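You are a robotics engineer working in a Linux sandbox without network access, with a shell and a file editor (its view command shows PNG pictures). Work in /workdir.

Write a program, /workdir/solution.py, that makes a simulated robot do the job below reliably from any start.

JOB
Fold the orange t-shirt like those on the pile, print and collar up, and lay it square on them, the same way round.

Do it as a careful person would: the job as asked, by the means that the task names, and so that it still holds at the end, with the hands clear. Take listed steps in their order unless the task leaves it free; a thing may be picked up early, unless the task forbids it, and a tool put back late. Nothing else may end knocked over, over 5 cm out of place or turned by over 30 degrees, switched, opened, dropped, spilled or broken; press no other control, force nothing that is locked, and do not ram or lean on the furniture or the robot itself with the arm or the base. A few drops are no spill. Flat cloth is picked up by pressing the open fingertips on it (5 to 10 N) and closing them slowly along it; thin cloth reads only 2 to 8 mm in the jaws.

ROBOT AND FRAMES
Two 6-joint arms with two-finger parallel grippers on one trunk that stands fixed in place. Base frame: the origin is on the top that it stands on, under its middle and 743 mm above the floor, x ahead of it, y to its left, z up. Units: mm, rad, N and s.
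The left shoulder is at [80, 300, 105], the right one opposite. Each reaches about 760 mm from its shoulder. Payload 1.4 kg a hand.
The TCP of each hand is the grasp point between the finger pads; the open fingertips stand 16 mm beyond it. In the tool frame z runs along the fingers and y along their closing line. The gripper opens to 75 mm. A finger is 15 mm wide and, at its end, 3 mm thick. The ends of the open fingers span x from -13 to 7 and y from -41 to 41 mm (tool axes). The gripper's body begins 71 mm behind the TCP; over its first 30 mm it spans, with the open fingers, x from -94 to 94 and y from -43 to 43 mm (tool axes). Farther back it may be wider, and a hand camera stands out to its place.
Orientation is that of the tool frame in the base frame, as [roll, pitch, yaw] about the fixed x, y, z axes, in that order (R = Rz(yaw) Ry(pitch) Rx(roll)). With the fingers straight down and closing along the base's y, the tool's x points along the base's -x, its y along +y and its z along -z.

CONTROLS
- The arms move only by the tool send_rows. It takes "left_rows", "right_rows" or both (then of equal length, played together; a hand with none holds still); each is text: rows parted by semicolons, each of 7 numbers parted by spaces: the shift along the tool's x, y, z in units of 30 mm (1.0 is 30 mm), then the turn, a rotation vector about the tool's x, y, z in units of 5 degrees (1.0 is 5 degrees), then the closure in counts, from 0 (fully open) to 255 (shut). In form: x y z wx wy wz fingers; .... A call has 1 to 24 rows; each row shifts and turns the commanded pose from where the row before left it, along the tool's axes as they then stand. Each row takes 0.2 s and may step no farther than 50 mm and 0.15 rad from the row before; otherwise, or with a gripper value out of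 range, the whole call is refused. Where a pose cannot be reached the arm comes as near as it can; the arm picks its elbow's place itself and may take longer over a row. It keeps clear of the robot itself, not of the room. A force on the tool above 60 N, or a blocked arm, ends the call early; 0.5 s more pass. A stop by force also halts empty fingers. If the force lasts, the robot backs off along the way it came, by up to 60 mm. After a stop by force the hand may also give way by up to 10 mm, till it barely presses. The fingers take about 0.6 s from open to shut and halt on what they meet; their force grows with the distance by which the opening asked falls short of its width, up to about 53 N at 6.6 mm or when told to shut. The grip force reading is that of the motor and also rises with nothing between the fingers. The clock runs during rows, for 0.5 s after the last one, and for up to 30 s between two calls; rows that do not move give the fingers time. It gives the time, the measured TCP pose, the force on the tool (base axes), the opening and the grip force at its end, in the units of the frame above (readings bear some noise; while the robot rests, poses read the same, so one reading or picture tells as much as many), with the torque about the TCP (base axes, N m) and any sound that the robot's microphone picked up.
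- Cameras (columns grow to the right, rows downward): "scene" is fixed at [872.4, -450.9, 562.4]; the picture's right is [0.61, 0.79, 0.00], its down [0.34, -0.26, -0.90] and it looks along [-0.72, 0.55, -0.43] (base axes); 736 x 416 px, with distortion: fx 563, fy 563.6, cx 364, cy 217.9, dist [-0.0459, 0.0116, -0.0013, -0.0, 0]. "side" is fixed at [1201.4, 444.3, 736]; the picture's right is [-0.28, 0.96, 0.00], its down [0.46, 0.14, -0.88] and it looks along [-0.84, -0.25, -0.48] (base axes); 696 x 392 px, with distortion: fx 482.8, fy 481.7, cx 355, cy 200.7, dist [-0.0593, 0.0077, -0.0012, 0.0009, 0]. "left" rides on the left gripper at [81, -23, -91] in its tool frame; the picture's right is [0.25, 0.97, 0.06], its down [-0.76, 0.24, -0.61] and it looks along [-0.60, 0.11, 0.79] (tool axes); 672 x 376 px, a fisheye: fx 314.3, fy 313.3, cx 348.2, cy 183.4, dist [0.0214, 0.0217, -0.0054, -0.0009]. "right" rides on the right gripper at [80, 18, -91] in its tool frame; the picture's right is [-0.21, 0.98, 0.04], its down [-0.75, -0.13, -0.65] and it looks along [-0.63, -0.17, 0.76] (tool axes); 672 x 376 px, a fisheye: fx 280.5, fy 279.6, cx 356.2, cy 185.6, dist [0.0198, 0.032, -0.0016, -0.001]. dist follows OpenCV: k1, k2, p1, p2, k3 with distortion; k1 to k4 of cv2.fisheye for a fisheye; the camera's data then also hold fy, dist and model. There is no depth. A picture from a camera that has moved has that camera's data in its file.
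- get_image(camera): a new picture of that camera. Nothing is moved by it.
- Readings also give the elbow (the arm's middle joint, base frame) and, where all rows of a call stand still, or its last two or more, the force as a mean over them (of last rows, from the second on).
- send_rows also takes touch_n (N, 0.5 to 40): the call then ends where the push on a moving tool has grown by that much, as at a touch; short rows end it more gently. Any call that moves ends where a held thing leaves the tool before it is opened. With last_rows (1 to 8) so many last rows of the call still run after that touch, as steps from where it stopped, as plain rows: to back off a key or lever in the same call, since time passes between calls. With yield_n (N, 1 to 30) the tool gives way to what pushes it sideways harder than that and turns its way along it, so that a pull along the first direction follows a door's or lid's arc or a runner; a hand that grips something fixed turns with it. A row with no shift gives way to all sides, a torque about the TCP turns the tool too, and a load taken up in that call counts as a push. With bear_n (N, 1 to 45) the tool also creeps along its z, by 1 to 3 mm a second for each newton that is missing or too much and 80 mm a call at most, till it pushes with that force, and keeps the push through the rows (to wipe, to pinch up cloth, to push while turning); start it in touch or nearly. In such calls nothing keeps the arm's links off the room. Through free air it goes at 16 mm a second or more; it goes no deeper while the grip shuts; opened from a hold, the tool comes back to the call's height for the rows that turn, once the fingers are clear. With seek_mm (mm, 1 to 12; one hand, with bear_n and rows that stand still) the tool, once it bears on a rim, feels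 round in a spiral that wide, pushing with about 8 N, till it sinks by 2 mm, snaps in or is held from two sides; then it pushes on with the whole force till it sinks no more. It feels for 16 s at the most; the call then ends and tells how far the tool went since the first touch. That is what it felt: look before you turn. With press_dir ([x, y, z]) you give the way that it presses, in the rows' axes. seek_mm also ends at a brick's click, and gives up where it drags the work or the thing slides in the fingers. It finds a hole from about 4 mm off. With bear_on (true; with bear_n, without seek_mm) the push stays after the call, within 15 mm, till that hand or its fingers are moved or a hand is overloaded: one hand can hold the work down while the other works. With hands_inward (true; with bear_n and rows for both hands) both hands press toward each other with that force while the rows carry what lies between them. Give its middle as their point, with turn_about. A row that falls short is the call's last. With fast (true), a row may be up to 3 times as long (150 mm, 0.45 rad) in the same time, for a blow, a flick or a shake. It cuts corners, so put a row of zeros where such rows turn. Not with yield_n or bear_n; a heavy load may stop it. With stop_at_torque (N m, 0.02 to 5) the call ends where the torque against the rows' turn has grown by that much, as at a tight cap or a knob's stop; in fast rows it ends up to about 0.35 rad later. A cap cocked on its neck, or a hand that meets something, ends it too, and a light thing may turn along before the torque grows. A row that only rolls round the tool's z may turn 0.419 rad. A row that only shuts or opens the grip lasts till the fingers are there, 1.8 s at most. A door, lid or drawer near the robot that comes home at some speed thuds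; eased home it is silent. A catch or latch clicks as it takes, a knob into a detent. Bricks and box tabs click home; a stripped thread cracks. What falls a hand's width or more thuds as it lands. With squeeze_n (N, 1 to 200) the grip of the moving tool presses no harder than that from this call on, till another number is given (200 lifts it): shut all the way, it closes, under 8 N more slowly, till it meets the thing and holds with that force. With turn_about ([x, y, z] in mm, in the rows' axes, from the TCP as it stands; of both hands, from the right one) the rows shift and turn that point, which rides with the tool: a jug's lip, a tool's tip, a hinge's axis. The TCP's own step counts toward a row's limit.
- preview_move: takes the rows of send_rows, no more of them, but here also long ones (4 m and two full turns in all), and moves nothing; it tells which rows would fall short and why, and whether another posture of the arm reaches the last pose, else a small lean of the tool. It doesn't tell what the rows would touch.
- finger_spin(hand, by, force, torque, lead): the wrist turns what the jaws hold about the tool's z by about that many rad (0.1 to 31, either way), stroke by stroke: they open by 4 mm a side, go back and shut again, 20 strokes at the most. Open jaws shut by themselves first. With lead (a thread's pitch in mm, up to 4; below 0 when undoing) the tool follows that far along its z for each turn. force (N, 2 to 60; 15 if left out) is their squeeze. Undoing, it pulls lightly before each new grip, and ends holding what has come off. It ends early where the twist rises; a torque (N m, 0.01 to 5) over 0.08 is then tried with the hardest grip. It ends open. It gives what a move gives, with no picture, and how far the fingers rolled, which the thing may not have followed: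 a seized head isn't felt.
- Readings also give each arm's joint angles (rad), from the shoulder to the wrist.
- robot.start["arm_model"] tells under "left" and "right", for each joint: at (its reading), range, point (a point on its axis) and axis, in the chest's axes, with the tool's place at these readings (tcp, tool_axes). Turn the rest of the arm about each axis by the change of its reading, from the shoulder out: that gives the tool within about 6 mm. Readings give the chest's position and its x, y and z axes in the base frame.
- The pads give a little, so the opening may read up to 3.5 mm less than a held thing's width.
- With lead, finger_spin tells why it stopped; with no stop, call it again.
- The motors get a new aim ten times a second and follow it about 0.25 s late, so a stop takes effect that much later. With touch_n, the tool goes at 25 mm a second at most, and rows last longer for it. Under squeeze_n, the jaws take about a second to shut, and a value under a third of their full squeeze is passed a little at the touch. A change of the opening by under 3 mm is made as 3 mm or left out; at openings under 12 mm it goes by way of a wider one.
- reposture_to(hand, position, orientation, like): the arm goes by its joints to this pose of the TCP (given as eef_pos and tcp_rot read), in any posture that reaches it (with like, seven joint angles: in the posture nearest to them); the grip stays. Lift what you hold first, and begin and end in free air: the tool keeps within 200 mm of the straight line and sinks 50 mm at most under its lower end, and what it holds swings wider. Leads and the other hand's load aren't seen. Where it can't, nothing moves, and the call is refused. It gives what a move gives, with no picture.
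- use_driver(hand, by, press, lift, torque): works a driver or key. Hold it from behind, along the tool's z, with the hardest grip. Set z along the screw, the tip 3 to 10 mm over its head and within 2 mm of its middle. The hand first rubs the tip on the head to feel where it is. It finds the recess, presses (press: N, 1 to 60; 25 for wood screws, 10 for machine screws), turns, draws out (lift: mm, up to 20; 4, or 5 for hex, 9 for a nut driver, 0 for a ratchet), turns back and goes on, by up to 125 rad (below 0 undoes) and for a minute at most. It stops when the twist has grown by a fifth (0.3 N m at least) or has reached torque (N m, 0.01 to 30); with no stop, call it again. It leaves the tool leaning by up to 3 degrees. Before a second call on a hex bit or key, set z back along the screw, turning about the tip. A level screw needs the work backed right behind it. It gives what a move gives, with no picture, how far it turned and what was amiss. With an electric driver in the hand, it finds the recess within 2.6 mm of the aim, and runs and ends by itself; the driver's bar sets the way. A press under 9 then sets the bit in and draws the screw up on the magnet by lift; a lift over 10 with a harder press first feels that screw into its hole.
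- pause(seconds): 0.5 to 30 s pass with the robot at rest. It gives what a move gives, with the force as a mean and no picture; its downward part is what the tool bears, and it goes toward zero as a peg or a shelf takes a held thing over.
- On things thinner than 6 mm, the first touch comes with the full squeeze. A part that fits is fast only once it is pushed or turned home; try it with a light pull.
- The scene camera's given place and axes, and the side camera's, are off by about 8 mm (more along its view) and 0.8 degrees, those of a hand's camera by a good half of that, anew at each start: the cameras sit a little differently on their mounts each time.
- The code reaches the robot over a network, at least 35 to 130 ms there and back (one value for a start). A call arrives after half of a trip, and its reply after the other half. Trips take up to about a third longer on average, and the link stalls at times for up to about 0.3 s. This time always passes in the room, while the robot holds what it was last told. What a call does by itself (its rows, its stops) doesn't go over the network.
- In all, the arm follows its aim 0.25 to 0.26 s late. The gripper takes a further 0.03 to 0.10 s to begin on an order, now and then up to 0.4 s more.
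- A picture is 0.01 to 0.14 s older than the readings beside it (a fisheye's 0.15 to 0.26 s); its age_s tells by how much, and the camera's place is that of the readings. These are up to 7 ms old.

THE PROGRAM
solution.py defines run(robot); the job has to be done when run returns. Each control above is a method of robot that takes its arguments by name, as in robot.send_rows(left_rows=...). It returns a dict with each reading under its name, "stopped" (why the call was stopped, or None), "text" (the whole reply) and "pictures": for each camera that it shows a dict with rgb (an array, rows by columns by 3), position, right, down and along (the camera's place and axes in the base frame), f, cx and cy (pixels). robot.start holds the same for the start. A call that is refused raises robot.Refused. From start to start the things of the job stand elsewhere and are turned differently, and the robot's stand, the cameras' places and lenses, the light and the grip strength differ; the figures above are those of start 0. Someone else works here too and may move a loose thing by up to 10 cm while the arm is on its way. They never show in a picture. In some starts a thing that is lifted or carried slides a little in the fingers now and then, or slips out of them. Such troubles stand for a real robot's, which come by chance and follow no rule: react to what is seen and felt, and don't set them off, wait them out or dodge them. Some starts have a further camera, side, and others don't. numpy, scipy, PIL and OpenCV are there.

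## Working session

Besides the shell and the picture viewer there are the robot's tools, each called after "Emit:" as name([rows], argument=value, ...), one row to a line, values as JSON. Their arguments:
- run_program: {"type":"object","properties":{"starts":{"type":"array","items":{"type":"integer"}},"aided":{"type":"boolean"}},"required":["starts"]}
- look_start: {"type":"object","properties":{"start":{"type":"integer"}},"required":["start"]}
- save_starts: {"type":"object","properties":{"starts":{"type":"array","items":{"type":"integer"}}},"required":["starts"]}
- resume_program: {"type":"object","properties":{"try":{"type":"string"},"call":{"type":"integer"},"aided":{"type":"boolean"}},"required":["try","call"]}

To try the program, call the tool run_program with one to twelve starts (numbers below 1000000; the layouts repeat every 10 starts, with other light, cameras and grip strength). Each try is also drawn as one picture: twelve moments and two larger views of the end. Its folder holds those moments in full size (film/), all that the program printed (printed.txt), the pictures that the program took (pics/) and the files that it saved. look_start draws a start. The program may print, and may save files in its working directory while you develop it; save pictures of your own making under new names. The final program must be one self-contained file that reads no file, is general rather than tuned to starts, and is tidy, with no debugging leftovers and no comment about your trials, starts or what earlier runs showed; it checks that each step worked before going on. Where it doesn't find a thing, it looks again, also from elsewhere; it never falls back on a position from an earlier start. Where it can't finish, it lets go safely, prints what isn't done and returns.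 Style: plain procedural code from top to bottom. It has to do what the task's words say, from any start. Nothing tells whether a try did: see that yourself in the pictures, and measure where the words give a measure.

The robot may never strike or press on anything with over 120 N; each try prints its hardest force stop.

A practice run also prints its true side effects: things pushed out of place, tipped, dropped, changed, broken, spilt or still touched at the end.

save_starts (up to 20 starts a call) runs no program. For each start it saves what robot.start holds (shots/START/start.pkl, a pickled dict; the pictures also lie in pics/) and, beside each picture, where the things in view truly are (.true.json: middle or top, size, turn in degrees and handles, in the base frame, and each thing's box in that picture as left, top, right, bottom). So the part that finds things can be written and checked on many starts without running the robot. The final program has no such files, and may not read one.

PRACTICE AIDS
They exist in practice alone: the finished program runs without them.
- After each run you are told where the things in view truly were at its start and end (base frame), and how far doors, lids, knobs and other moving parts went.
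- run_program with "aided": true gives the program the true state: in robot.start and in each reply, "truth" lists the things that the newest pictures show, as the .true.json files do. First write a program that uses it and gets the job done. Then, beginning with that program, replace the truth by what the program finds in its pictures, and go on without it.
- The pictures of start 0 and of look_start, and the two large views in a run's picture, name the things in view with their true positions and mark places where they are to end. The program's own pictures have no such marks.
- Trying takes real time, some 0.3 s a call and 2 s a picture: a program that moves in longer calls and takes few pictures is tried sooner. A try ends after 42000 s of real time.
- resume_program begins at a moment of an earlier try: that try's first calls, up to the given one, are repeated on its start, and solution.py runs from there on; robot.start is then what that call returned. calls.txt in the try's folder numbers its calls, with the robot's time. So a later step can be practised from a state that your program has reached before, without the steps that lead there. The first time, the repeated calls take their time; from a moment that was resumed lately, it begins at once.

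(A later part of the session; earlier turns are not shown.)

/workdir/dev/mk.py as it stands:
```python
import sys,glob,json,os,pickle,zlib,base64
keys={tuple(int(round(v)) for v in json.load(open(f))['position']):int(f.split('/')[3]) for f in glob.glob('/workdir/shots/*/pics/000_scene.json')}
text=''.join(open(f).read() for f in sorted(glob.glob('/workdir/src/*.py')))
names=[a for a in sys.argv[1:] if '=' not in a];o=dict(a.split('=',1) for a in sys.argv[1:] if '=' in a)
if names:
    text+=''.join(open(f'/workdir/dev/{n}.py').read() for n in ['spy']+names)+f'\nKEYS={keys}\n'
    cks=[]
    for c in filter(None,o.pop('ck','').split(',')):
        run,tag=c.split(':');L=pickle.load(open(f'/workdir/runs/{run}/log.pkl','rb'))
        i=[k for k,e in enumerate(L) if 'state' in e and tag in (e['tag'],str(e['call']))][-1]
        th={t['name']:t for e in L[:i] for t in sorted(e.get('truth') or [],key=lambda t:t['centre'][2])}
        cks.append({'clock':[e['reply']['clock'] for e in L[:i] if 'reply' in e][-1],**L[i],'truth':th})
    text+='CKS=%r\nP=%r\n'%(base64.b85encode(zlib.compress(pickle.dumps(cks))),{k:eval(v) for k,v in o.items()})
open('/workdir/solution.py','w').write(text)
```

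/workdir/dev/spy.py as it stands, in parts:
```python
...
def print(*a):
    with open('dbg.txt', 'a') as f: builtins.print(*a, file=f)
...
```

```bash
cd /workdir && cat src/g_stack.py; cat dev/w.py dev/e9.py dev/spy.py dev/ev.py dev/L.sh
```

```text
# ---------------------------------------------------------------- carrying the folded shirt to the pile

SCOOP_TILT = 1.24


def scoop_pose(rig, hold, packet, height, opening=0.0, back=0.0, along=0.0, steep=0.0, swing=0.0):
    """Fingertips and tool axes for a hold on the packet's collar end, with the lower finger so high over the table.

    From its place under the packet, that finger stands `back` along itself and `along` the packet; steep tips it, and swing turns it.
    """
    out = packet["angle"] + hold["skew"] + swing
    R = turn(np.r_[left_of(heading(out)), 0] * SCOOP_TILT) @ tool_axes(out + hold["flip"])
    R = turn(np.r_[left_of(heading(packet["angle"])), 0] * -steep) @ R
    lower = np.r_[spot(packet, hold["at"] + [along, 0]) + back * heading(out), rig["table"] + 3 + height]
    return lower + R[:, 1] * np.sign(R[2, 1]) * opening / 2, R


def scoop_way(rig, hold, packet, stops, force=0.0):
    """A way through stops that each give the arguments of scoop_pose."""
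    hand = hold["hand"]
    return [(pressing(hand, joints_for(rig, hand, *scoop_pose(rig, hold, packet, *stop), level=300 * (stop[1] > 0)), force), stop[1]) for stop in stops]


def entering_stops(hold, height):
    """The stops that slide the lower finger under the packet. It enters at a slant, for head on it would push the collar along."""
    start = (K["depth"] * np.cos(hold["skew"]) + 16) / np.cos(hold["entry"])
    return [(height, 75, back, 0, 0, (hold["entry"] - hold["skew"]) * np.clip(back / K["swing"], 0, 1)) for back in np.linspace(start, -K["retreat"], 15)]


def lifting_stops(hold):
    """The stops that lift the packet by its collar end till it hangs over all that stands on the table."""
    return [(60, 0, 0, 0, hold["steep"] / 2), (110, 0, 0, 0, hold["steep"]), (hold["hang"] + 105, 0, 0, 0, hold["steep"])]


def laying_stops(hold, top):
    """The stops that trail the hanging fold onto the far end of a place so high, while they lead the collar down in an arc."""
    hang = hold["hang"]
    arc = [(top + 6 + (hang - 12) * np.sin(t * np.pi / 2), (25 - hang) * (1 - np.cos(t * np.pi / 2)) - K["drag"] * t) for t in np.linspace(0.95, 0, 7)]
    return [(height, 0, 0, K["ahead"] + along, hold["steep"]) for height, along in [(top + hang + 30, arc[0][1] - 5), *arc]]


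def leaving_stops(hold, top):
    """The stops that open the fingers over a place so high and draw them out."""
    return [(top + height, opening, back, K["ahead"], hold["steep"])
            for height, opening, back in ((4, 25, 0), (1, 50, 0), (0, 60, 10), (0, 60, 35), (2, 60, 60), (8, 60, 80), (16, 60, 95), (80, 60, 95))]


def choose_hold(rig, packet):
    """The hand, and the way in which it takes the packet at its collar end, that suit the pile's place and the table best."""
    cleared = {**rig, "free": depth_in(morph((rig["free"] > 0) | pile_part(rig, PLAN, BOARD_RIM + 15), cv2.MORPH_CLOSE, 4), PLAN["step"])}
    pile, length = rig["pile"], packet["size"][0]

    def cost(hold):
        stops = laying_stops(hold, pile["top"])[::7] + leaving_stops(hold, pile["top"])[-2:-1]
        q = inverse(hold["hand"], *map(np.array, zip(*(scoop_pose(rig, hold, pile, *stop) for stop in stops))))
        strain = ((overreach(q, 0.03) / [0.15, 0.05, 0.2]) ** 2).sum() + crowding(cleared, arm_balls(hold["hand"], q)).sum()
        return strain + 5 * hold["skew"] ** 2 - 4 * hold["steep"]

    holds = [min(({"hand": hand, "flip": flip, "skew": skew, "steep": steep, "hang": length - K["depth"] * np.cos(skew),
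                   "at": np.array([length / 2 - K["depth"] * np.cos(skew), -K["aside"] * np.sin(skew)])}
                  for skew, steep in itertools.product(np.linspace(-0.9, 0.9, 19), (0.3, 0.15))), key=cost)
             for hand, flip in itertools.product(HANDS, (0, np.pi))]
    holds = [{**hold, "entry": sign * max(K["entry"], abs(hold["skew"]))} for hold in holds for sign in (-1, 1)
             if cost(hold) < min(map(cost, holds)) + 4 and sign * hold["skew"] > -0.15]
    return min(holds, key=lambda hold: cost(hold) + 0.5 * best_place(rig, packet, lambda placed: scoop_grips(rig, hold, placed))[0])


def scoop_grips(rig, hold, packet):
    """The grip that slides one finger under the packet and lifts it, and the other hand's, which keeps the packet from sliding off."""
    stops = [entering_stops(hold, 20)[k] for k in (0, 9, -1)] + lifting_stops(hold)[:2] + [(170, 0, 0, 0, hold["steep"])]
    tips, axes = zip(*(scoop_pose(rig, hold, packet, *stop) for stop in stops))
    under = make_grip(tips, 75, (axes[0][None], np.zeros(1)), turn_of(axes @ axes[0].T))
    at = np.r_[spot(packet, (30 - packet["size"][0] / 2, 0)), rig["table"] + 8]
    pin = make_grip([at], 70, pinch_axes(packet["angle"] + np.pi / 2, (-0.4, 0, 0.4)))
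    return [{**under, "hand": hold["hand"]}, {**pin, "stays": 6}]


def carrying_way(rig, hold, packet):
    """The way that lifts the packet and carries it toward the pile's far end."""
    hand, height = hold["hand"], lifting_stops(hold)[-1][0]
    way = scoop_way(rig, hold, packet, lifting_stops(hold))
    end = scoop_way(rig, hold, rig["pile"], laying_stops(hold, rig["pile"]["top"])[:1])
    for q in np.linspace(way[-1][0], end[0][0], 11)[1:]:
        tip, R = tip_pose(rig, hand, q)
        way.append((joints_for(rig, hand, np.r_[tip[:2], rig["table"] + height], R, q), 0))
    return way


def out_of_way(rig, hand, way):
    """The arm drawn in, and turned so that it stands clear of the other hand's way and of what that hand carries."""
    passed = arm_balls(OTHER[hand], np.array([q for q, _ in way]))
    passed = np.vstack([*passed, passed[:, -1] + [0, 0, -70, 75]])
    q = np.array([[bearing, shoulder, *PARKED[2:5], rig["joints"][hand][5]] for bearing in np.linspace(-1.3, 1.3, 27) for shoulder in (0, -0.2)])
    balls = arm_balls(hand, q)
    misses = np.minimum([gap(balls, passed) - 60, room_gap(rig, balls), own_gap(balls) - 30], 0)
    return q[((misses ** 2).sum(0) / 400 + 0.3 * q[:, 0] ** 2 - 3 * q[:, 1]).argmin()]


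def scoop(rig, hold, packet, plan):
    """Slides one finger under the packet and shuts the other on it. Tells whether the whole packet is held."""
    hand, other, entering = hold["hand"], OTHER[hold["hand"]], entering_stops(hold, 0)
    down = scoop_way(rig, hold, packet, [entering_stops(hold, height)[0] for height in (70, 40, 18, 6)])
    pin = [(pressing(other, joints_for(rig, other, plan[other]["tips"][0] + height * UP, plan[other]["R"], level=300), force), 70)
           for height, force in ((100, 0), (50, 0), (15, 0), (0, K["pin"]))]
    easing = [(0, 75, back) for back in (0.1 - K["retreat"], -K["retreat"] / 2, 0.1)]
    under = scoop_way(rig, hold, packet, entering_stops(hold, 0.1)[:1] + entering + easing, 2.0)
    shut = scoop_way(rig, hold, packet, [(4, 60), (9, 45), (14, 30), (18, 15), (20, 0), (20.1, 0), (20.2, 0)])
    if approach(rig, {hand: down[0][0], other: pin[0][0]}, {hand: 75, other: 70}) and not disturbed(rig, rig["free"] > 0, 20):
        away = pin[::-1] + lifted_way(rig, other, pin[0][0], out_of_way(rig, other, carrying_way(rig, hold, packet)), 70)
        if all(follow(rig, ways) for ways in ({other: pin}, {hand: down + under}, {other: away}, {hand: shut})) and holding(rig, hand, K["thick"]):
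            return True
        leaving = scoop_way(rig, hold, packet, [(10, 75, 0), (10, 75, 0.1), *entering_stops(hold, 10)[-3::-3]])
        follow(rig, {hand: leaving if rig["opening"][hand] < 75 else leaving[-1:]})
    rig["failed"].append(plan)
    rise(rig, plan)
    return False


def lay(rig, hold, place, top):
    """Lays the packet on a place so high and slides the finger out. Tells whether the hand got down; if not, it keeps its hold."""
    way = scoop_way(rig, hold, place, laying_stops(hold, top))
    if not any(follow(rig, {hold["hand"]: way[first:]}, 0.5) for first in (0, 2, 5)):
        return False
    if not follow(rig, {hold["hand"]: scoop_way(rig, hold, place, leaving_stops(hold, top))}, 0.7):
        follow(rig, {hold["hand"]: scoop_way(rig, hold, place, leaving_stops(hold, top + 20)[4:])}, 0.7)
    return True


def carry(rig, hold, packet):
    """Carries the packet to the pile and lays it there. If anything is amiss on the way, it is laid back. Tells whether it is on the pile."""
    hand, pile, way = hold["hand"], rig["pile"], carrying_way(rig, hold, packet)
    over = all(follow(rig, {hand: part}, 0.7) and holding(rig, hand, 0.7 * K["thick"]) for part in (way[:1], way[1:3], way[3:]))
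    if over and not disturbed(rig, pile_part(rig, PLAN, -10), pile["top"]) and lay(rig, hold, pile, pile["top"]):
        return True
    reached = np.argmin([np.abs(q - rig["joints"][hand]).sum() for q, _ in way])
    follow(rig, {hand: way[max(reached, 2):1:-1]}, 0.7)
    lay(rig, hold, packet, 0.0)
    return False


def stack(rig, packet):
    """Lays the packet on the pile, the same way round as the shirts there."""
    for _ in range(4):
        centre = rig["pile"]["centre"]
        find_pile(rig, look_around(rig, nearer_hand(centre), centre, WIDE_STANDS), packet)
        packet = see_packet(rig, packet)
        hold = choose_hold(rig, packet)
        packet, plan = make_room(rig, packet, lambda placed: scoop_grips(rig, hold, placed), see_packet)
        if scoop(rig, hold, packet, plan) and carry(rig, hold, packet):
            return
    raise Unfinished("the folded shirt is not on the pile")


def check_pile(rig):
    """Looks whether the pile has grown by a shirt that lies square on it."""
    pile = rig["pile"]
    grown = see_folded(rig, pile["centre"], pile["top"] + 28, 28, pile["angle"])
    if grown is None or grown["top"] < pile["top"] + 12 or grown["print"] < 1000:
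        raise Unfinished("the shirt does not lie on the pile with its print up")
    offset = np.abs(local_of(pile, grown["centre"])) + np.abs(grown["size"] - pile["size"]) / 2
    if offset.max() > 25 or abs(wrap(grown["angle"] - pile["angle"])) > 0.25:
        raise Unfinished("the shirt does not lie square on the pile")


# ---------------------------------------------------------------- the job

def withdraw(rig):
    """Lets go of whatever is still held, and parks the arms."""
    holders = [hand for hand in HANDS if rig["opening"][hand] == 0 and holding(rig, hand)]
    if holders:
        let_go(rig, holders)
    travel(rig, {hand: parked(rig, hand) for hand in HANDS})


def run(robot):
    rig = make_rig(robot)
    try:
        shirt = find_things(rig)
        shirt = fold_sides(rig, shirt)
        packet = fold_half(rig, shirt)
        stack(rig, packet)
        check_pile(rig)
        print("The shirt is folded and lies on the pile.")
    except (Unfinished, robot.Refused) as trouble:
        print("Not done: %s." % trouble)
    withdraw(rig)

def bare(t): return {k: v for k, v in t.items() if k != 'chart'}
def brief(t): return t and '(%d,%d) %d' % (*t['centre'], np.degrees(wrap(t['angle']))) + ''.join(' %s %s' % (k, np.round(t[k], 2)) for k in ('scale', 'covered', 'size', 'top', 'peak', 'beyond', 'print') if k in t)
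def mark(rig, tag, **more):
    rig['reply'] = rig['robot'].pause(seconds=0.5)
    if 'pile' in rig: rig['pile'] = bare(rig['pile'])
    checkpoint(rig, tag, **{k: bare(v) for k, v in more.items()}); LOG[-1]['clock'] = rig['reply']['clock']
def hook(name, before=None, after=None):
    f = globals()[name]
    def g(*a, **k):
        if before: before(*a, **k)
        r = f(*a, **k)
        if after: after(r, *a, **k)
        return r
    globals()[name] = g
STAGE = ['flat']
def facts(tag):
    print('   ', tag, [(t['centre'], t.get('top_z')) for t in (LOG[-1].get('truth') or []) if 't-shirt' in t['name']])
def stage(n): STAGE[0] = TAG[0] = n
def saw(s, rig, *a):
    if not s: return print('saw nothing')
    keep_map(s['chart'], STAGE[0], [spot(s, s['outline'])] + ([spot(rig['pile'], rig['pile']['outline'])[[0, 1, -2, -1]]] if STAGE[0] == 'laid' else [])); say(rig, STAGE[0] + ' seen', []); print('   ', brief(s))
    if 'sides' in s: print('    edges', [[int(edge_from(s, (v, 0), (0, d))[1]) for v in (-180, -100, 0, 80, 150)] for d in (-1, 1)])
def chosen(p, rig, plans, limit):
    print('choose %.1f limit %.1f' % (plans[0][0], limit), p and ([round(c, 1) for c, x in plans if x is p], {h: (g['tips'][0][:2].round(), g['R'][:, 1], g['R'][:, 2]) for h, g in p.items()}))
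hook('see_shirt', after=saw); hook('see_folded', after=saw); hook('choose', after=chosen)
hook('find_pile', lambda *a: stage('pile'), lambda *a: stage('flat'))
hook('check_pile', lambda *a: stage('laid'))
hook('best_place', after=lambda r, *a: print('best place %.1f' % r[0], brief(r[1])[:16]))
hook('slide', lambda *a: stage('slid'), lambda r, rig, *a: print('slide', r))
hook('pinch', after=lambda r, rig, plan: say(rig, 'pinch %s' % r, plan))
hook('lead', after=lambda r, rig, plan, *a: (say(rig, 'lead %s' % r, plan), snap(rig, 'lead', ['scene', 'side']) if P.get('pics') else 0))
hook('fold', lambda *a: stage('fold'))
hook('choose_hold', after=lambda r, *a: print('hold', r))
hook('scoop', lambda rig, h, p, *a: mark(rig, 'scoop', packet=p), lambda r, rig, h, *a: (say(rig, 'scooped', [h['hand']]), snap(rig, 'scooped', ['scene', 'side', h['hand']]), facts('scooped')))
hook('lay', lambda rig, h, *a: say(rig, 'above', [h['hand']]), after=lambda r, rig, h, *a: (say(rig, 'laid', [h['hand']]), stage('laid')))
hook('fold_sides', lambda rig, s: mark(rig, 'flat', shirt=s))
hook('fold_half', lambda rig, s: mark(rig, 'strip', shirt=s))
hook('stack', lambda rig, p: mark(rig, 'packet', packet=p))
hook('stretch_grips', after=lambda r, rig, s: print('short %.0f slack %.0f area %d' % (r[0], rig['slack'], s['cloth'].sum())))
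def lay_watch(rig, hold, place, top):
    if not P.get('steps'): return
    stops = laying_stops(hold, top)
    snap(rig, 'above', [hold['hand'], 'scene', 'side'])
hook('lay', lay_watch)

def main(rig):
    pop_variant(); K.update(P)
    job(rig['robot'])


import time, pickle, builtins
T0 = time.time()
LOG = []
TAG = ['']
TRUTH = {}
def print(*a):
    with open('dbg.txt', 'a') as f: builtins.print(*a, file=f)
np.set_printoptions(precision=2, suppress=True, linewidth=200)
class Spy:
    def __init__(s, robot):
        s.r = robot; s.start = robot.start; s.Refused = robot.Refused; s.last = robot.start; s.n = 0
        s.note(s.start)
        for c, p in s.start.get('pictures', {}).items(): s.keep(c, p, s.start)
    def note(s, r):
        for t in sorted(r.get('truth') or [], key=lambda t: t['centre'][2]): TRUTH[t['name']] = t
    def keep(s, c, p, r):
        p = dict(p); p['png'] = cv2.imencode('.jpg', np.asarray(p.pop('rgb'))[:, :, ::-1], [1, 97, cv2.IMWRITE_JPEG_SAMPLING_FACTOR, cv2.IMWRITE_JPEG_SAMPLING_FACTOR_444])[1]
        e = dict(tag=TAG[0], cam=c, pic=p, truth=r.get('truth'), call=s.n, reply={k: v for k, v in s.last.items() if k not in ('pictures', 'text', 'truth')})
        LOG.append(e)
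    def __getattr__(s, name):
        def call(**k):
            r = getattr(s.r, name)(**k); s.n += 1; s.note(r)
            if name == 'get_image': s.keep(k['camera'], r['pictures'][k['camera']], r)
            elif name != 'preview_move':
                s.last = r
                notes = [l for l in r['text'].split('\n') if not l.startswith(('left_', 'right_', 'chest', 'clock')) and 'allow a turn' not in l and 'stops so far' not in l]
                if (notes and name == 'send_rows') or r['stopped']: print('NOTE', s.n, name, r['stopped'], notes)
            return r
        return call
def dump(rig=None):
    if rig: LOG.append(dict(tag='rig', rig={k: v for k, v in rig.items() if k in ('flaws', 'mount', 'orange', 'table', 'fixed')}))
    pickle.dump(LOG, open('log.pkl', 'wb'))
def snap(rig, tag, cams=('scene', 'side')):
    old = TAG[0]; TAG[0] = tag
    for c in cams:
        try: rig['robot'].get_image(camera=c)
        except Exception as e: print('no pic', c)
    TAG[0] = old
def say(rig, tag, hands=HANDS):
    r = rig['reply']; TAG[0] = tag
    print('== %s call %d clock %.1f real %.0f' % (tag, rig['robot'].n, r['clock'], time.time() - T0))
    for h in hands:
        q = read_joints(r, h); tip = tip_pose(rig, h, q)[0]
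        print('   ', h, tip.round(1), 'off', (tip - tip_pose(rig, h, rig['joints'][h])[0]).round(1), 'q', q, 'F', r[h + '_ft_force'], 'w', r[h + '_gripper_width'])
def variant(robot):
    return KEYS.get(tuple(np.round(robot.start['pictures']['scene']['position']).astype(int).tolist()), -1)
job, new_rig = run, make_rig
def run(robot):
    global make_rig
    rig = new_rig(Spy(robot)); make_rig = lambda r: rig
    try: main(rig)
    except Exception:
        import traceback; print(traceback.format_exc()); builtins.print(traceback.format_exc()[-150:])
    dump(rig)
def keep_map(chart, tag, lines=()):
    LOG.append(dict(tag=tag, map=dict(corner=chart['grid']['corner'], step=chart['grid']['step'], cloth=np.packbits(chart['cloth']), height=chart['height'].astype('u1'),
        rgb=cv2.imencode('.jpg', chart['rgb'].astype('u1'), [1, 92])[1]), lines=[np.array(l) for l in lines], things=dict(TRUTH)))
def checkpoint(rig, tag, **more):
    import copy
    st = {k: copy.deepcopy(v) for k, v in rig.items() if k not in ('robot', 'reply')}
    LOG.append(dict(tag=tag, call=rig['robot'].n, state=st, more=more)); print('CHECKPOINT', tag, rig['robot'].n)
def restore(rig):
    import zlib, base64
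    cks = pickle.loads(zlib.decompress(base64.b85decode(CKS)))
    ck = min(cks, key=lambda c: abs(c['clock'] - rig['reply']['clock']))
    rig.update(ck['state']); rig.setdefault('failed', []); TRUTH.update(ck['truth']); print('restored', ck['tag'], ck['call'], P)
    return ck['more']
def pop_variant():
    import fcntl
    with open('/workdir/dev/queue.txt', 'r+') as f:
        fcntl.flock(f, fcntl.LOCK_EX); lines = f.read().split('\n'); f.seek(0); f.truncate(); f.write('\n'.join(lines[1:]))
    P.update(eval('dict(%s)' % lines[0])); print('variant', P)
import re
from off import *
# ev.py RUN[,RUN] : true measures in the pile's frame
def quad(P,t):
    c=local_of(P,np.array(t['corners'])[:,:2]);m=c.mean(0);return c[np.argsort(np.arctan2(*(c-m).T[::-1]))]   # (-,-) (+,-) (+,+) (-,+)
for run in sys.argv[1].split(','):
  for d in sorted(glob.glob(f'/workdir/runs/{run}_*'),key=lambda s:s[-1]):
    L=pickle.load(open(d+'/log.pkl','rb'));txt=open(d+'/dbg.txt').read();T=truths(L)
    h=re.findall(r"hold \{(.*)\}",txt);laid=[e for e in L if 'map' in e and e['tag']=='laid']
    if not laid: print(d.split('start')[1],'not laid',re.findall(r'(?:Not done|Error): (.*)',txt));continue
    h=eval('{%s}'%h[-1],{'np':np,'array':np.array})
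    l=laid[-1]['lines'][1];a0=angle_of(l[1]-l[0]);a=np.radians(T['shirt board']['yaw']+90);a+=np.pi*(abs(wrap(a-a0))>2);p=T['folded club t-shirt']
    P={'centre':np.array(p['centre'][:2]),'angle':a,'scale':1};o=T['orange club t-shirt'];q,r=quad(P,o),quad(P,p)
    ang=lambda q:np.degrees(angle_of(q[1]+q[2]-q[0]-q[3]));f=lambda x:' '.join('%d'%round(v) for v in np.ravel(x))
    print('%4s'%d.split('start')[1],h['hand'][0],' '.join('%.1f'%h.get(k,9) for k in ('flip','skew','steep')),'| mean',f(local_of(P,o['centre'][:2])),'| neck',f(local_of(P,o['neck'][:2])),'| corners',', '.join(map(f,q)),'| turn',f(ang(q)),'| z',f([o['centre'][2]-p['top_z'],o['top_z']-p['top_z']]),'open',o['lies_open'],*(['| pile',', '.join(map(f,r))] if len(sys.argv)>2 else []))
# L.sh RUN START [from-pattern] [lines]
sed -n "/${3:-variant}/,\$p" /workdir/runs/$1_start$2/dbg.txt | grep -v "None \['stops so far" | sed 's/array//g;s/np.float64//g;s/out of reach, approached as far as the arm can//g;s/  */ /g;s/\. / /g;s/(\[/[/g;s/\])/]/g' | cut -c1-${W:-220} | head -${4:-40}
```

```bash
cd /workdir/dev && python - <<'E'
open('queue.txt','w').write('steps=1\n'*12)
E
python mk.py w e9 && cd .. && python -c "import solution" && echo ok
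```

```text
ok
```

Emit:
run_program(starts=[50,51,52,53,54,55,66,57,58,59,60,65], aided=true)

```text
start 50: the program ran to its end; ended at 462 s after 354 calls; force stops 0; side effects: none; picture: runs/069_start50/film.png
truly, at the start (base frame, mm): orange club t-shirt middle [310.0, 100.0, 0.0], its own corners (two of the hem, then the upper outer ends) [[530.0, -12.0, -1.0], [263.0, -149.0, -1.0], [224.0, 72.0, 16.0], [459.0, 297.0, -1.0]], the middle of its top edge [219.0, 258.0, -1.0], 96% lying open; shirt basket middle [515.0, 448.0, 29.0], turned 28.0 degrees; folded club t-shirt middle [667.0, 202.0, 38.0]; folded club t-shirt middle [663.0, 204.0, 18.0]; shirt board middle [664.0, 204.0, 3.0], turned 13.0 degrees
truly, at the end (base frame, mm): orange club t-shirt middle [669.0, 186.0, 63.0], its own corners (two of the hem, then the upper outer ends) [[628.0, 278.0, 71.0], [692.0, 273.0, 64.0], [721.0, 146.0, 71.0], [702.0, 201.0, 71.0]], the middle of its top edge [644.0, 279.0, 69.0], 25% lying open; shirt basket middle [515.0, 448.0, 29.0], turned 28.0 degrees; folded club t-shirt middle [667.0, 202.0, 37.0]; folded club t-shirt middle [663.0, 204.0, 18.0]; shirt board middle [664.0, 204.0, 3.0], turned 13.0 degrees

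start 51: the program ran to its end; ended at 508 s after 360 calls; force stops 0; side effects: none; picture: runs/069_start51/film.png
truly, at the start (base frame, mm): orange club t-shirt middle [317.0, 246.0, -3.0], its own corners (two of the hem, then the upper outer ends) [[100.0, 114.0, -4.0], [126.0, 414.0, -3.0], [438.0, 466.0, -2.0], [398.0, 7.0, -2.0]], the middle of its top edge [497.0, 230.0, -4.0], 100% lying open; folded club t-shirt middle [428.0, 577.0, 35.0]; folded club t-shirt middle [425.0, 574.0, 16.0]; shirt board middle [425.0, 575.0, 0.0], turned 84.0 degrees; shirt basket middle [119.0, 616.0, 27.0], turned 87.0 degrees
truly, at the end (base frame, mm): orange club t-shirt middle [436.0, 577.0, 59.0], its own corners (two of the hem, then the upper outer ends) [[353.0, 583.0, 63.0], [367.0, 627.0, 65.0], [407.0, 546.0, 73.0], [391.0, 553.0, 61.0]], the middle of its top edge [349.0, 600.0, 50.0], 25% lying open; folded club t-shirt middle [428.0, 577.0, 35.0]; folded club t-shirt middle [425.0, 574.0, 16.0]; shirt board middle [425.0, 575.0, 0.0], turned 84.0 degrees

start 52: the program ran to its end; ended at 520 s after 382 calls; force stops 0; side effects: none; picture: runs/069_start52/film.png
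truly, at the start (base frame, mm): orange club t-shirt middle [296.0, 81.0, -7.0], its own corners (two of the hem, then the upper outer ends) [[44.0, 112.0, -8.0], [250.0, 331.0, -8.0], [525.0, 177.0, 5.0], [211.0, -155.0, -6.0]], the middle of its top edge [427.0, -42.0, -8.0], 100% lying open; shirt basket middle [399.0, 475.0, 23.0], turned 19.0 degrees; folded club t-shirt middle [609.0, 242.0, 32.0]; folded club t-shirt middle [605.0, 241.0, 12.0]; shirt board middle [605.0, 242.0, -3.0], turned 58.0 degrees
truly, at the end (base frame, mm): orange club t-shirt middle [617.0, 254.0, 57.0], its own corners (two of the hem, then the upper outer ends) [[545.0, 265.0, 60.0], [550.0, 278.0, 58.0], [573.0, 205.0, 66.0], [578.0, 265.0, 53.0]], the middle of its top edge [522.0, 286.0, 55.0], 26% lying open; shirt basket middle [399.0, 475.0, 23.0], turned 19.0 degrees; folded club t-shirt middle [609.0, 242.0, 31.0]; folded club t-shirt middle [605.0, 241.0, 12.0]; shirt board middle [605.0, 242.0, -3.0], turned 58.0 degrees

start 53: the program ran to its end; ended at 517 s after 354 calls; force stops 0; side effects: none; picture: runs/069_start53/film.png
truly, at the start (base frame, mm): orange club t-shirt middle [316.0, 165.0, -7.0], its own corners (two of the hem, then the upper outer ends) [[563.0, 224.0, -8.0], [426.0, 4.0, -8.0], [135.0, -10.0, -8.0], [311.0, 415.0, -7.0]], the middle of its top edge [149.0, 233.0, -8.0], 100% lying open; folded club t-shirt middle [602.0, 398.0, 31.0]; folded club t-shirt middle [598.0, 396.0, 12.0]; shirt board middle [598.0, 397.0, -4.0], turned 75.0 degrees; shirt basket middle [360.0, 562.0, 23.0], turned 59.0 degrees
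truly, at the end (base frame, mm): orange club t-shirt middle [601.0, 392.0, 56.0], its own corners (two of the hem, then the upper outer ends) [[517.0, 364.0, 51.0], [538.0, 427.0, 59.0], [553.0, 356.0, 66.0], [573.0, 452.0, 61.0]], the middle of its top edge [501.0, 401.0, 50.0], 28% lying open; folded club t-shirt middle [602.0, 398.0, 31.0]; folded club t-shirt middle [598.0, 396.0, 12.0]; shirt board middle [598.0, 397.0, -4.0], turned 75.0 degrees; shirt basket middle [360.0, 562.0, 23.0], turned 59.0 degrees

start 54: the program ran to its end; ended at 460 s after 355 calls; force stops 0; side effects: none; picture: runs/069_start54/film.png
truly, at the start (base frame, mm): orange club t-shirt middle [327.0, -59.0, -1.0], its own corners (two of the hem, then the upper outer ends) [[504.0, -242.0, -1.0], [205.0, -282.0, -1.0], [86.0, 11.0, 0.0], [542.0, 72.0, 0.0]], the middle of its top edge [304.0, 120.0, -1.0], 100% lying open; shirt basket middle [671.0, 164.0, 30.0], turned 9.0 degrees; folded club t-shirt middle [671.0, -139.0, 38.0]; folded club t-shirt middle [666.0, -138.0, 19.0]; shirt board middle [667.0, -137.0, 3.0], turned 31.0 degrees
truly, at the end (base frame, mm): orange club t-shirt middle [685.0, -149.0, 67.0], its own corners (two of the hem, then the upper outer ends) [[587.0, -143.0, 50.0], [673.0, -65.0, 69.0], [636.0, -137.0, 66.0], [703.0, -104.0, 78.0]], the middle of its top edge [637.0, -68.0, 52.0], 25% lying open; folded club t-shirt middle [670.0, -139.0, 37.0]; folded club t-shirt middle [666.0, -138.0, 18.0]; shirt board middle [667.0, -137.0, 3.0], turned 31.0 degrees; shirt basket middle [671.0, 164.0, 30.0], turned 9.0 degrees

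start 55: the program ran to its end; ended at 565 s after 413 calls; force stops 0; side effects: none; picture: runs/069_start55/film.png
truly, at the start (base frame, mm): orange club t-shirt middle [316.0, 153.0, -3.0], its own corners (two of the hem, then the upper outer ends) [[72.0, 101.0, -4.0], [193.0, 377.0, -4.0], [429.0, 189.0, 15.0], [323.0, -92.0, -4.0]], the middle of its top edge [484.0, 89.0, -4.0], 99% lying open; folded club t-shirt middle [502.0, 456.0, 35.0]; folded club t-shirt middle [499.0, 453.0, 15.0]; shirt board middle [499.0, 454.0, 0.0], turned 83.0 degrees; shirt basket middle [249.0, 554.0, 26.0], turned 78.0 degrees
truly, at the end (base frame, mm): orange club t-shirt middle [533.0, 414.0, 53.0], its own corners (two of the hem, then the upper outer ends) [[450.0, 452.0, 56.0], [504.0, 488.0, 55.0], [496.0, 384.0, 59.0], [481.0, 419.0, 54.0]], the middle of its top edge [458.0, 469.0, 56.0], 26% lying open; folded club t-shirt middle [502.0, 456.0, 34.0]; folded club t-shirt middle [499.0, 453.0, 15.0]; shirt board middle [499.0, 454.0, 0.0], turned 83.0 degrees; shirt basket middle [249.0, 554.0, 26.0], turned 78.0 degrees

start 66: the program ran to its end; ended at 597 s after 437 calls; force stops 0; side effects: none; picture: runs/069_start66/film.png
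truly, at the start (base frame, mm): orange club t-shirt middle [317.0, -236.0, -3.0], its own corners (two of the hem, then the upper outer ends) [[321.0, -490.0, -4.0], [207.0, -314.0, 22.0], [181.0, -23.0, -3.0], [561.0, -283.0, -3.0]], the middle of its top edge [416.0, -88.0, -4.0], 100% lying open; folded club t-shirt middle [565.0, -538.0, 35.0]; folded club t-shirt middle [564.0, -534.0, 16.0]; shirt board middle [565.0, -534.0, 0.0], turned -32.0 degrees; shirt basket middle [741.0, -307.0, 27.0], turned -36.0 degrees
truly, at the end (base frame, mm): orange club t-shirt middle [561.0, -537.0, 58.0], its own corners (two of the hem, then the upper outer ends) [[591.0, -452.0, 57.0], [646.0, -513.0, 52.0], [581.0, -515.0, 46.0], [595.0, -535.0, 62.0]], the middle of its top edge [609.0, -459.0, 56.0], 25% lying open; folded club t-shirt middle [565.0, -537.0, 34.0]; folded club t-shirt middle [564.0, -533.0, 15.0]; shirt board middle [565.0, -534.0, 0.0], turned -32.0 degrees; shirt basket middle [741.0, -307.0, 27.0], turned -36.0 degrees

start 57: the program ran to its end; ended at 458 s after 334 calls; force stops 0; side effects: none; picture: runs/069_start57/film.png
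truly, at the start (base frame, mm): orange club t-shirt middle [320.0, -131.0, -6.0], its own corners (two of the hem, then the upper outer ends) [[463.0, -337.0, 1.0], [166.0, -333.0, -7.0], [92.0, -26.0, -6.0], [551.0, -35.0, -5.0]], the middle of its top edge [323.0, 49.0, -7.0], 100% lying open; folded club t-shirt middle [581.0, -291.0, 32.0]; folded club t-shirt middle [578.0, -287.0, 13.0]; shirt board middle [580.0, -287.0, -3.0], turned -14.0 degrees; shirt basket middle [711.0, -37.0, 24.0], turned -10.0 degrees
truly, at the end (base frame, mm): orange club t-shirt middle [581.0, -298.0, 59.0], its own corners (two of the hem, then the upper outer ends) [[583.0, -219.0, 57.0], [647.0, -295.0, 43.0], [552.0, -246.0, 62.0], [635.0, -276.0, 67.0]], the middle of its top edge [596.0, -197.0, 47.0], 27% lying open; folded club t-shirt middle [581.0, -290.0, 32.0]; folded club t-shirt middle [578.0, -287.0, 13.0]; shirt board middle [580.0, -287.0, -3.0], turned -14.0 degrees; shirt basket middle [711.0, -37.0, 24.0], turned -10.0 degrees

start 58: the program ran to its end; ended at 493 s after 360 calls; force stops 0; side effects: none; picture: runs/069_start58/film.png
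truly, at the start (base frame, mm): orange club t-shirt middle [321.0, 184.0, -6.0], its own corners (two of the hem, then the upper outer ends) [[575.0, 197.0, -6.0], [409.0, -55.0, -6.0], [109.0, 47.0, -5.0], [363.0, 432.0, -5.0]], the middle of its top edge [170.0, 283.0, -6.0], 100% lying open; folded club t-shirt middle [587.0, 413.0, 33.0]; folded club t-shirt middle [583.0, 410.0, 14.0]; shirt board middle [583.0, 411.0, -2.0], turned 81.0 degrees; shirt basket middle [332.0, 605.0, 25.0], turned 64.0 degrees
truly, at the end (base frame, mm): orange club t-shirt middle [596.0, 404.0, 57.0], its own corners (two of the hem, then the upper outer ends) [[515.0, 364.0, 55.0], [518.0, 415.0, 58.0], [557.0, 405.0, 51.0], [572.0, 432.0, 55.0]], the middle of its top edge [505.0, 389.0, 51.0], 25% lying open; folded club t-shirt middle [586.0, 413.0, 33.0]; folded club t-shirt middle [583.0, 410.0, 13.0]; shirt board middle [583.0, 411.0, -2.0], turned 81.0 degrees; shirt basket middle [332.0, 605.0, 25.0], turned 64.0 degrees

start 59: the program ran to its end; ended at 546 s after 384 calls; force stops 0; side effects: none; picture: runs/069_start59/film.png
truly, at the start (base frame, mm): orange club t-shirt middle [322.0, 261.0, -6.0], its own corners (two of the hem, then the upper outer ends) [[565.0, 330.0, -7.0], [459.0, 48.0, -7.0], [166.0, 125.0, -8.0], [304.0, 510.0, -7.0]], the middle of its top edge [153.0, 321.0, -7.0], 100% lying open; folded club t-shirt middle [519.0, 613.0, 32.0]; folded club t-shirt middle [516.0, 610.0, 12.0]; shirt board middle [516.0, 611.0, -3.0], turned 85.0 degrees; shirt basket middle [219.0, 672.0, 23.0], turned 81.0 degrees
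truly, at the end (base frame, mm): orange club t-shirt middle [530.0, 612.0, 55.0], its own corners (two of the hem, then the upper outer ends) [[446.0, 599.0, 64.0], [449.0, 646.0, 56.0], [490.0, 614.0, 44.0], [514.0, 656.0, 54.0]], the middle of its top edge [433.0, 618.0, 58.0], 26% lying open; folded club t-shirt middle [519.0, 612.0, 31.0]; folded club t-shirt middle [516.0, 610.0, 12.0]; shirt board middle [516.0, 611.0, -3.0], turned 85.0 degrees

start 60: the program ran to its end; ended at 510 s after 392 calls; force stops 0; side effects: none; picture: runs/069_start60/film.png
truly, at the start (base frame, mm): orange club t-shirt middle [310.0, 100.0, 0.0], its own corners (two of the hem, then the upper outer ends) [[530.0, -12.0, -1.0], [263.0, -149.0, -1.0], [224.0, 72.0, 16.0], [459.0, 297.0, -1.0]], the middle of its top edge [219.0, 258.0, -1.0], 96% lying open; shirt basket middle [515.0, 448.0, 29.0], turned 28.0 degrees; folded club t-shirt middle [667.0, 202.0, 38.0]; folded club t-shirt middle [663.0, 204.0, 18.0]; shirt board middle [664.0, 204.0, 3.0], turned 13.0 degrees
truly, at the end (base frame, mm): orange club t-shirt middle [665.0, 187.0, 64.0], its own corners (two of the hem, then the upper outer ends) [[635.0, 279.0, 64.0], [694.0, 272.0, 59.0], [712.0, 135.0, 75.0], [669.0, 225.0, 72.0]], the middle of its top edge [640.0, 286.0, 64.0], 25% lying open; shirt basket middle [515.0, 448.0, 29.0], turned 28.0 degrees; folded club t-shirt middle [667.0, 202.0, 37.0]; folded club t-shirt middle [663.0, 204.0, 18.0]; shirt board middle [664.0, 204.0, 3.0], turned 13.0 degrees

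start 65: the program ran to its end; ended at 611 s after 439 calls; force stops 0; side effects: none; picture: runs/069_start65/film.png
truly, at the start (base frame, mm): orange club t-shirt middle [316.0, 153.0, -3.0], its own corners (two of the hem, then the upper outer ends) [[72.0, 101.0, -4.0], [193.0, 377.0, -4.0], [429.0, 189.0, 15.0], [323.0, -92.0, -4.0]], the middle of its top edge [484.0, 89.0, -4.0], 99% lying open; folded club t-shirt middle [502.0, 456.0, 35.0]; folded club t-shirt middle [499.0, 453.0, 15.0]; shirt board middle [499.0, 454.0, 0.0], turned 83.0 degrees; shirt basket middle [249.0, 554.0, 26.0], turned 78.0 degrees
truly, at the end (base frame, mm): orange club t-shirt middle [533.0, 454.0, 59.0], its own corners (two of the hem, then the upper outer ends) [[454.0, 468.0, 57.0], [557.0, 520.0, 46.0], [494.0, 433.0, 62.0], [499.0, 503.0, 51.0]], the middle of its top edge [439.0, 488.0, 48.0], 27% lying open; folded club t-shirt middle [502.0, 456.0, 34.0]; folded club t-shirt middle [499.0, 453.0, 15.0]; shirt board middle [499.0, 454.0, 0.0], turned 83.0 degrees; shirt basket middle [249.0, 554.0, 26.0], turned 78.0 degrees
```

```bash
cd /workdir/dev && python ev.py 069; grep -h "Not done\|lies on the pile" ../runs/069_*/dbg.txt /dev/null | sort | uniq -c; grep -l "Not done" ../runs/069_*/dbg.txt; cat res.py; python res.py 069: 4 400
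```

```text
  50 l 0.0 0.6 0.3 | mean -16 2 | neck 80 5 | corners -102 -64, 72 -68, 93 52, -92 90 | turn -7 | z 15 38 open 0.25
  60 l 0.0 0.6 0.3 | mean -14 5 | neck 88 7 | corners -101 -61, 98 -40, 68 91, -94 76 | turn 6 | z 16 51 open 0.25
  51 l 0.0 0.1 0.3 | mean -8 -1 | neck 81 -15 | corners -108 -60, 73 -91, 94 54, -81 85 | turn -10 | z 13 37 open 0.25
  52 l 3.1 0.0 0.3 | mean 0 -14 | neck 97 9 | corners -66 -105, 108 -54, 74 79, -107 28 | turn 16 | z 15 35 open 0.26
  53 l 0.0 0.1 0.3 | mean -1 6 | neck 98 23 | corners -81 -83, 105 -67, 78 93, -97 79 | turn 5 | z 14 39 open 0.28
  54 r 0.0 0.7 0.1 | mean -16 -8 | neck 78 -8 | corners -100 -77, 81 -78, 74 76, -95 53 | turn 4 | z 19 59 open 0.25
  55 l 3.1 0.4 0.3 | mean -36 38 | neck 45 -8 | corners -148 17, 0 -63, 86 63, -51 132 | turn -27 | z 8 34 open 0.26
  65 l 0.0 -0.1 0.3 | mean -31 -2 | neck 66 -24 | corners -131 -61, 44 -97, 84 41, -95 93 | turn -14 | z 14 38 open 0.27
  66 r 0.0 0.7 0.3 | mean -2 3 | neck 89 4 | corners -79 -85, 86 -69, 70 86, -89 84 | turn 3 | z 13 49 open 0.25
  57 r 0.0 0.8 0.3 | mean -8 -2 | neck 94 8 | corners -96 -81, 90 -84, 105 57, -92 80 | turn -4 | z 16 37 open 0.27
  58 l 0.0 0.1 0.3 | mean -11 7 | neck 76 36 | corners -78 -86, 97 -37, 52 98, -114 63 | turn 14 | z 14 37 open 0.25
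  59 l 0.0 0.2 0.3 | mean -11 -1 | neck 86 2 | corners -98 -76, 81 -75, 75 78, -100 78 | turn 0 | z 13 34 open 0.26
      1 Not done: the shirt does not lie square on the pile.
     11 The shirt is folded and lies on the pile.
../runs/069_start55/dbg.txt
import sys,re
from off import *
# res.py RUN:starts ncols width [rows: p=packet on table, l=laid, h=height] : in the pile's frame, collar up
run,starts=sys.argv[1].split(':');n=int(sys.argv[2]);w=int(sys.argv[3]);rows=sys.argv[4] if len(sys.argv)>4 else 'pl'
if not starts: starts=','.join(sorted([d.split('start')[1] for d in glob.glob(f'/workdir/runs/{run}_*')],key=lambda s:(int(s)%10,int(s))))
def draw(e,c,a,layer='rgb',lo=0):
    m=e['map'];rgb=cv2.imdecode(m['rgb'],1);k=len(rgb)
    if layer=='h': rgb=(cv2.applyColorMap(np.clip((m['height']-float(lo))*255./50,0,255).astype('u1'),cv2.COLORMAP_TURBO)[:,:,::-1]*np.unpackbits(m['cloth'])[:k*k].reshape(k,k,1)).astype('u1')
    g=np.linspace(140,-140,w);xy=spot({'centre':c,'angle':a,'scale':1},np.stack(np.meshgrid(g,g,indexing='ij'),-1))
    p=((xy-m['corner'])/m['step']).astype('f4');im=cv2.remap(rgb,p[...,1],p[...,0],cv2.INTER_CUBIC)
    f=lambda u,v:(int((140-v)/280*w),int((140-u)/280*w));cv2.rectangle(im,f(97,83),f(-97,-83),(0,255,255),1);return im
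ims=[]
for s in starts.split(','):
    L=load(f'{run}_start{s}');M=[e for e in L if 'map' in e];txt=open(f'/workdir/runs/{run}_start{s}/dbg.txt').read()
    laid=[e for e in M if e['tag']=='laid'];pk=[e for e in M if e['tag'] not in('laid','pile') and len(e['lines'][0])==12]
    col=[];z=np.zeros((w,w,3),'u1');info=''
    if 'p' in rows:
        if pk: l=pk[-1]['lines'][0];a=angle_of(l[1]-l[0]);col.append(draw(pk[-1],(l[0]+l[-1]+l[3]+l[-4])/4,a))
        else: col.append(z)
    if laid:
        T=laid[-1]['things'];l=laid[-1]['lines'][1];a0=angle_of(l[1]-l[0]);b=T['shirt board'];a=np.radians(b['yaw']+90);a+=np.pi*(abs(wrap(a-a0))>2);c=np.array(T['folded club t-shirt']['centre'][:2])
        o=T['orange club t-shirt'];P={'centre':c,'angle':a,'scale':1};info='off %s top %d'%(local_of(P,o['centre'][:2]).round().astype(int),o['top_z']-T['folded club t-shirt']['top_z'])
    for r in rows.replace('p',''): col.append(draw(laid[-1],c,a,'rgb' if r=='l' else 'h',50) if laid else z)
    ims.append(label(np.vstack(col),s,.6))
    print(s,*re.findall(r'variant \{(.*)\}',txt),'skew',*['%.1f'%float(x) for x in re.findall(r"'skew': (?:np.float64\()?([-\d.e]*)",txt)],info,'w',*re.findall(r'== scooped.*\n.* w (.*)',txt),'fails',txt.count('pinch False'),txt.count('lead False'),'notes',txt.count('NOTE'),*re.findall(r'(?:Not done|Error): (.*)',txt))
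sheet(ims,n)
50 'steps': 1 skew 0.6 off [-16   2] top 38 w 6.3 fails 0 0 notes 0
60 'steps': 1 skew 0.6 off [-14   5] top 51 w 6.1 fails 0 0 notes 0
51 'steps': 1 skew 0.1 off [-8 -1] top 37 w 7.3 fails 0 0 notes 0
52 'steps': 1 skew 0.0 off [  0 -14] top 35 w 8.5 fails 0 0 notes 0
53 'steps': 1 skew 0.1 off [-1  6] top 39 w 8.6 fails 0 0 notes 0
54 'steps': 1 skew 0.7 off [-16  -8] top 59 w 7.0 fails 0 0 notes 0
55 'steps': 1 skew 0.4 off [-36  38] top 34 w 32.2 fails 0 0 notes 0 the shirt does not lie square on the pile.
65 'steps': 1 skew -0.1 off [-31  -2] top 38 w 6.8 fails 0 0 notes 0
66 'steps': 1 skew 0.7 off [-2  3] top 49 w 6.8 fails 0 0 notes 0
57 'steps': 1 skew 0.8 off [-8 -2] top 37 w 4.4 fails 0 0 notes 0
58 'steps': 1 skew 0.1 off [-11   7] top 37 w 7.7 fails 0 0 notes 0
59 'steps': 1 skew 0.2 off [-11  -1] top 34 w 7.8 fails 0 0 notes 0
```

View /workdir/v/a.jpg

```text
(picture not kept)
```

```bash
cd /workdir/dev && grep -H "^hold" ../runs/069_*/dbg.txt | sed 's/np.float64//g;s/array//g;s/.*start//;s/\/dbg.txt//' | python -c "
import sys,re
for l in sys.stdin: print(re.sub(r'(\.\d\d)\d+',r'\1',l.strip()))"; cat seq.py; python seq.py 069_start52,069_start55,069_start65,069_start58,069_start51 scooped:side,scooped:scene,scooped:hand,above:hand 420
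```

```text
50:hold {'hand': 'left', 'flip': 0, 'skew': (0.6), 'steep': 0.3, 'hang': (128.81), 'at': ([33.04, -2.26]), 'entry': 0.7}
51:hold {'hand': 'left', 'flip': 0, 'skew': (0.09), 'steep': 0.3, 'hang': (115.38), 'at': ([19.88, -0.4 ]), 'entry': 0.7}
52:hold {'hand': 'left', 'flip': 3.14, 'skew': (0.0), 'steep': 0.3, 'hang': (129.17), 'at': ([26.59, -0.  ]), 'entry': 0.7}
53:hold {'hand': 'left', 'flip': 0, 'skew': (0.09), 'steep': 0.3, 'hang': (121.02), 'at': ([22.7, -0.4]), 'entry': -0.7}
54:hold {'hand': 'right', 'flip': 0, 'skew': (0.70), 'steep': 0.15, 'hang': (138.81), 'at': ([40.34, -2.58]), 'entry': (0.70)}
55:hold {'hand': 'left', 'flip': 3.14, 'skew': (0.4), 'steep': 0.3, 'hang': (122.53), 'at': ([26.27, -1.56]), 'entry': 0.7}
57:hold {'hand': 'right', 'flip': 0, 'skew': (0.80), 'steep': 0.3, 'hang': (147.38), 'at': ([47.22, -2.87]), 'entry': (0.80)}
58:hold {'hand': 'left', 'flip': 0, 'skew': (0.09), 'steep': 0.3, 'hang': (114.61), 'at': ([19.5, -0.4]), 'entry': -0.7}
59:hold {'hand': 'left', 'flip': 0, 'skew': (0.20), 'steep': 0.3, 'hang': (120.28), 'at': ([22.9 , -0.79]), 'entry': 0.7}
60:hold {'hand': 'left', 'flip': 0, 'skew': (0.6), 'steep': 0.3, 'hang': (134.31), 'at': ([35.8 , -2.26]), 'entry': 0.7}
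65:hold {'hand': 'left', 'flip': 0, 'skew': (-0.09), 'steep': 0.3, 'hang': (120.72), 'at': ([22.55,  0.4 ]), 'entry': 0.7}
66:hold {'hand': 'right', 'flip': 0, 'skew': (0.70), 'steep': 0.3, 'hang': (129.83), 'at': ([35.85, -2.58]), 'entry': (0.70)}
import sys
from off import *
# seq.py RUN_startN,... tag:cam,... width : one row per run
w=int(sys.argv[3]);cols=[c.split(':') for c in sys.argv[2].split(',')];ims=[]
for r in sys.argv[1].split(','):
    if '_' not in r: r=glob.glob(f'/workdir/runs/{r}_*')[0].split('/')[-1]
    got={};last=None
    for e in load(r):
        for t in e.get('truth') or []:
            if t['name'].startswith('orange'): last=np.array(t['centre'],float)
        if 'pic' in e: got.setdefault((e['tag'].rstrip('0123456789')+'+'*e['tag'][-1:].isdigit(),'hand' if e['cam'] in HANDS else e['cam']),(e,last))
    for k in cols:
        if tuple(k) not in got: ims.append(np.zeros((int(w*.8),w,3),'u1'));continue
        e,c=got[tuple(k)];p=e['pic'];im=p['rgb'];v={'lens':p,'place':np.array(p['position'],float),'axes':np.column_stack([p['right'],p['down'],p['along']])}
        u,vv=project(v,c[None]);rr=min(140*p['f']/np.linalg.norm(c-v['place']),260);s=w/2/rr
        ims.append(label(cv2.warpAffine(im,np.array([[s,0,w/2-s*u[0]],[0,s,w*.4-s*vv[0]]]),(w,int(w*.8)),flags=cv2.INTER_CUBIC),r.replace('_start',':')+' '+k[0],.5))
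sheet(ims,int(sys.argv[4]) if len(sys.argv)>4 else len(cols))
```

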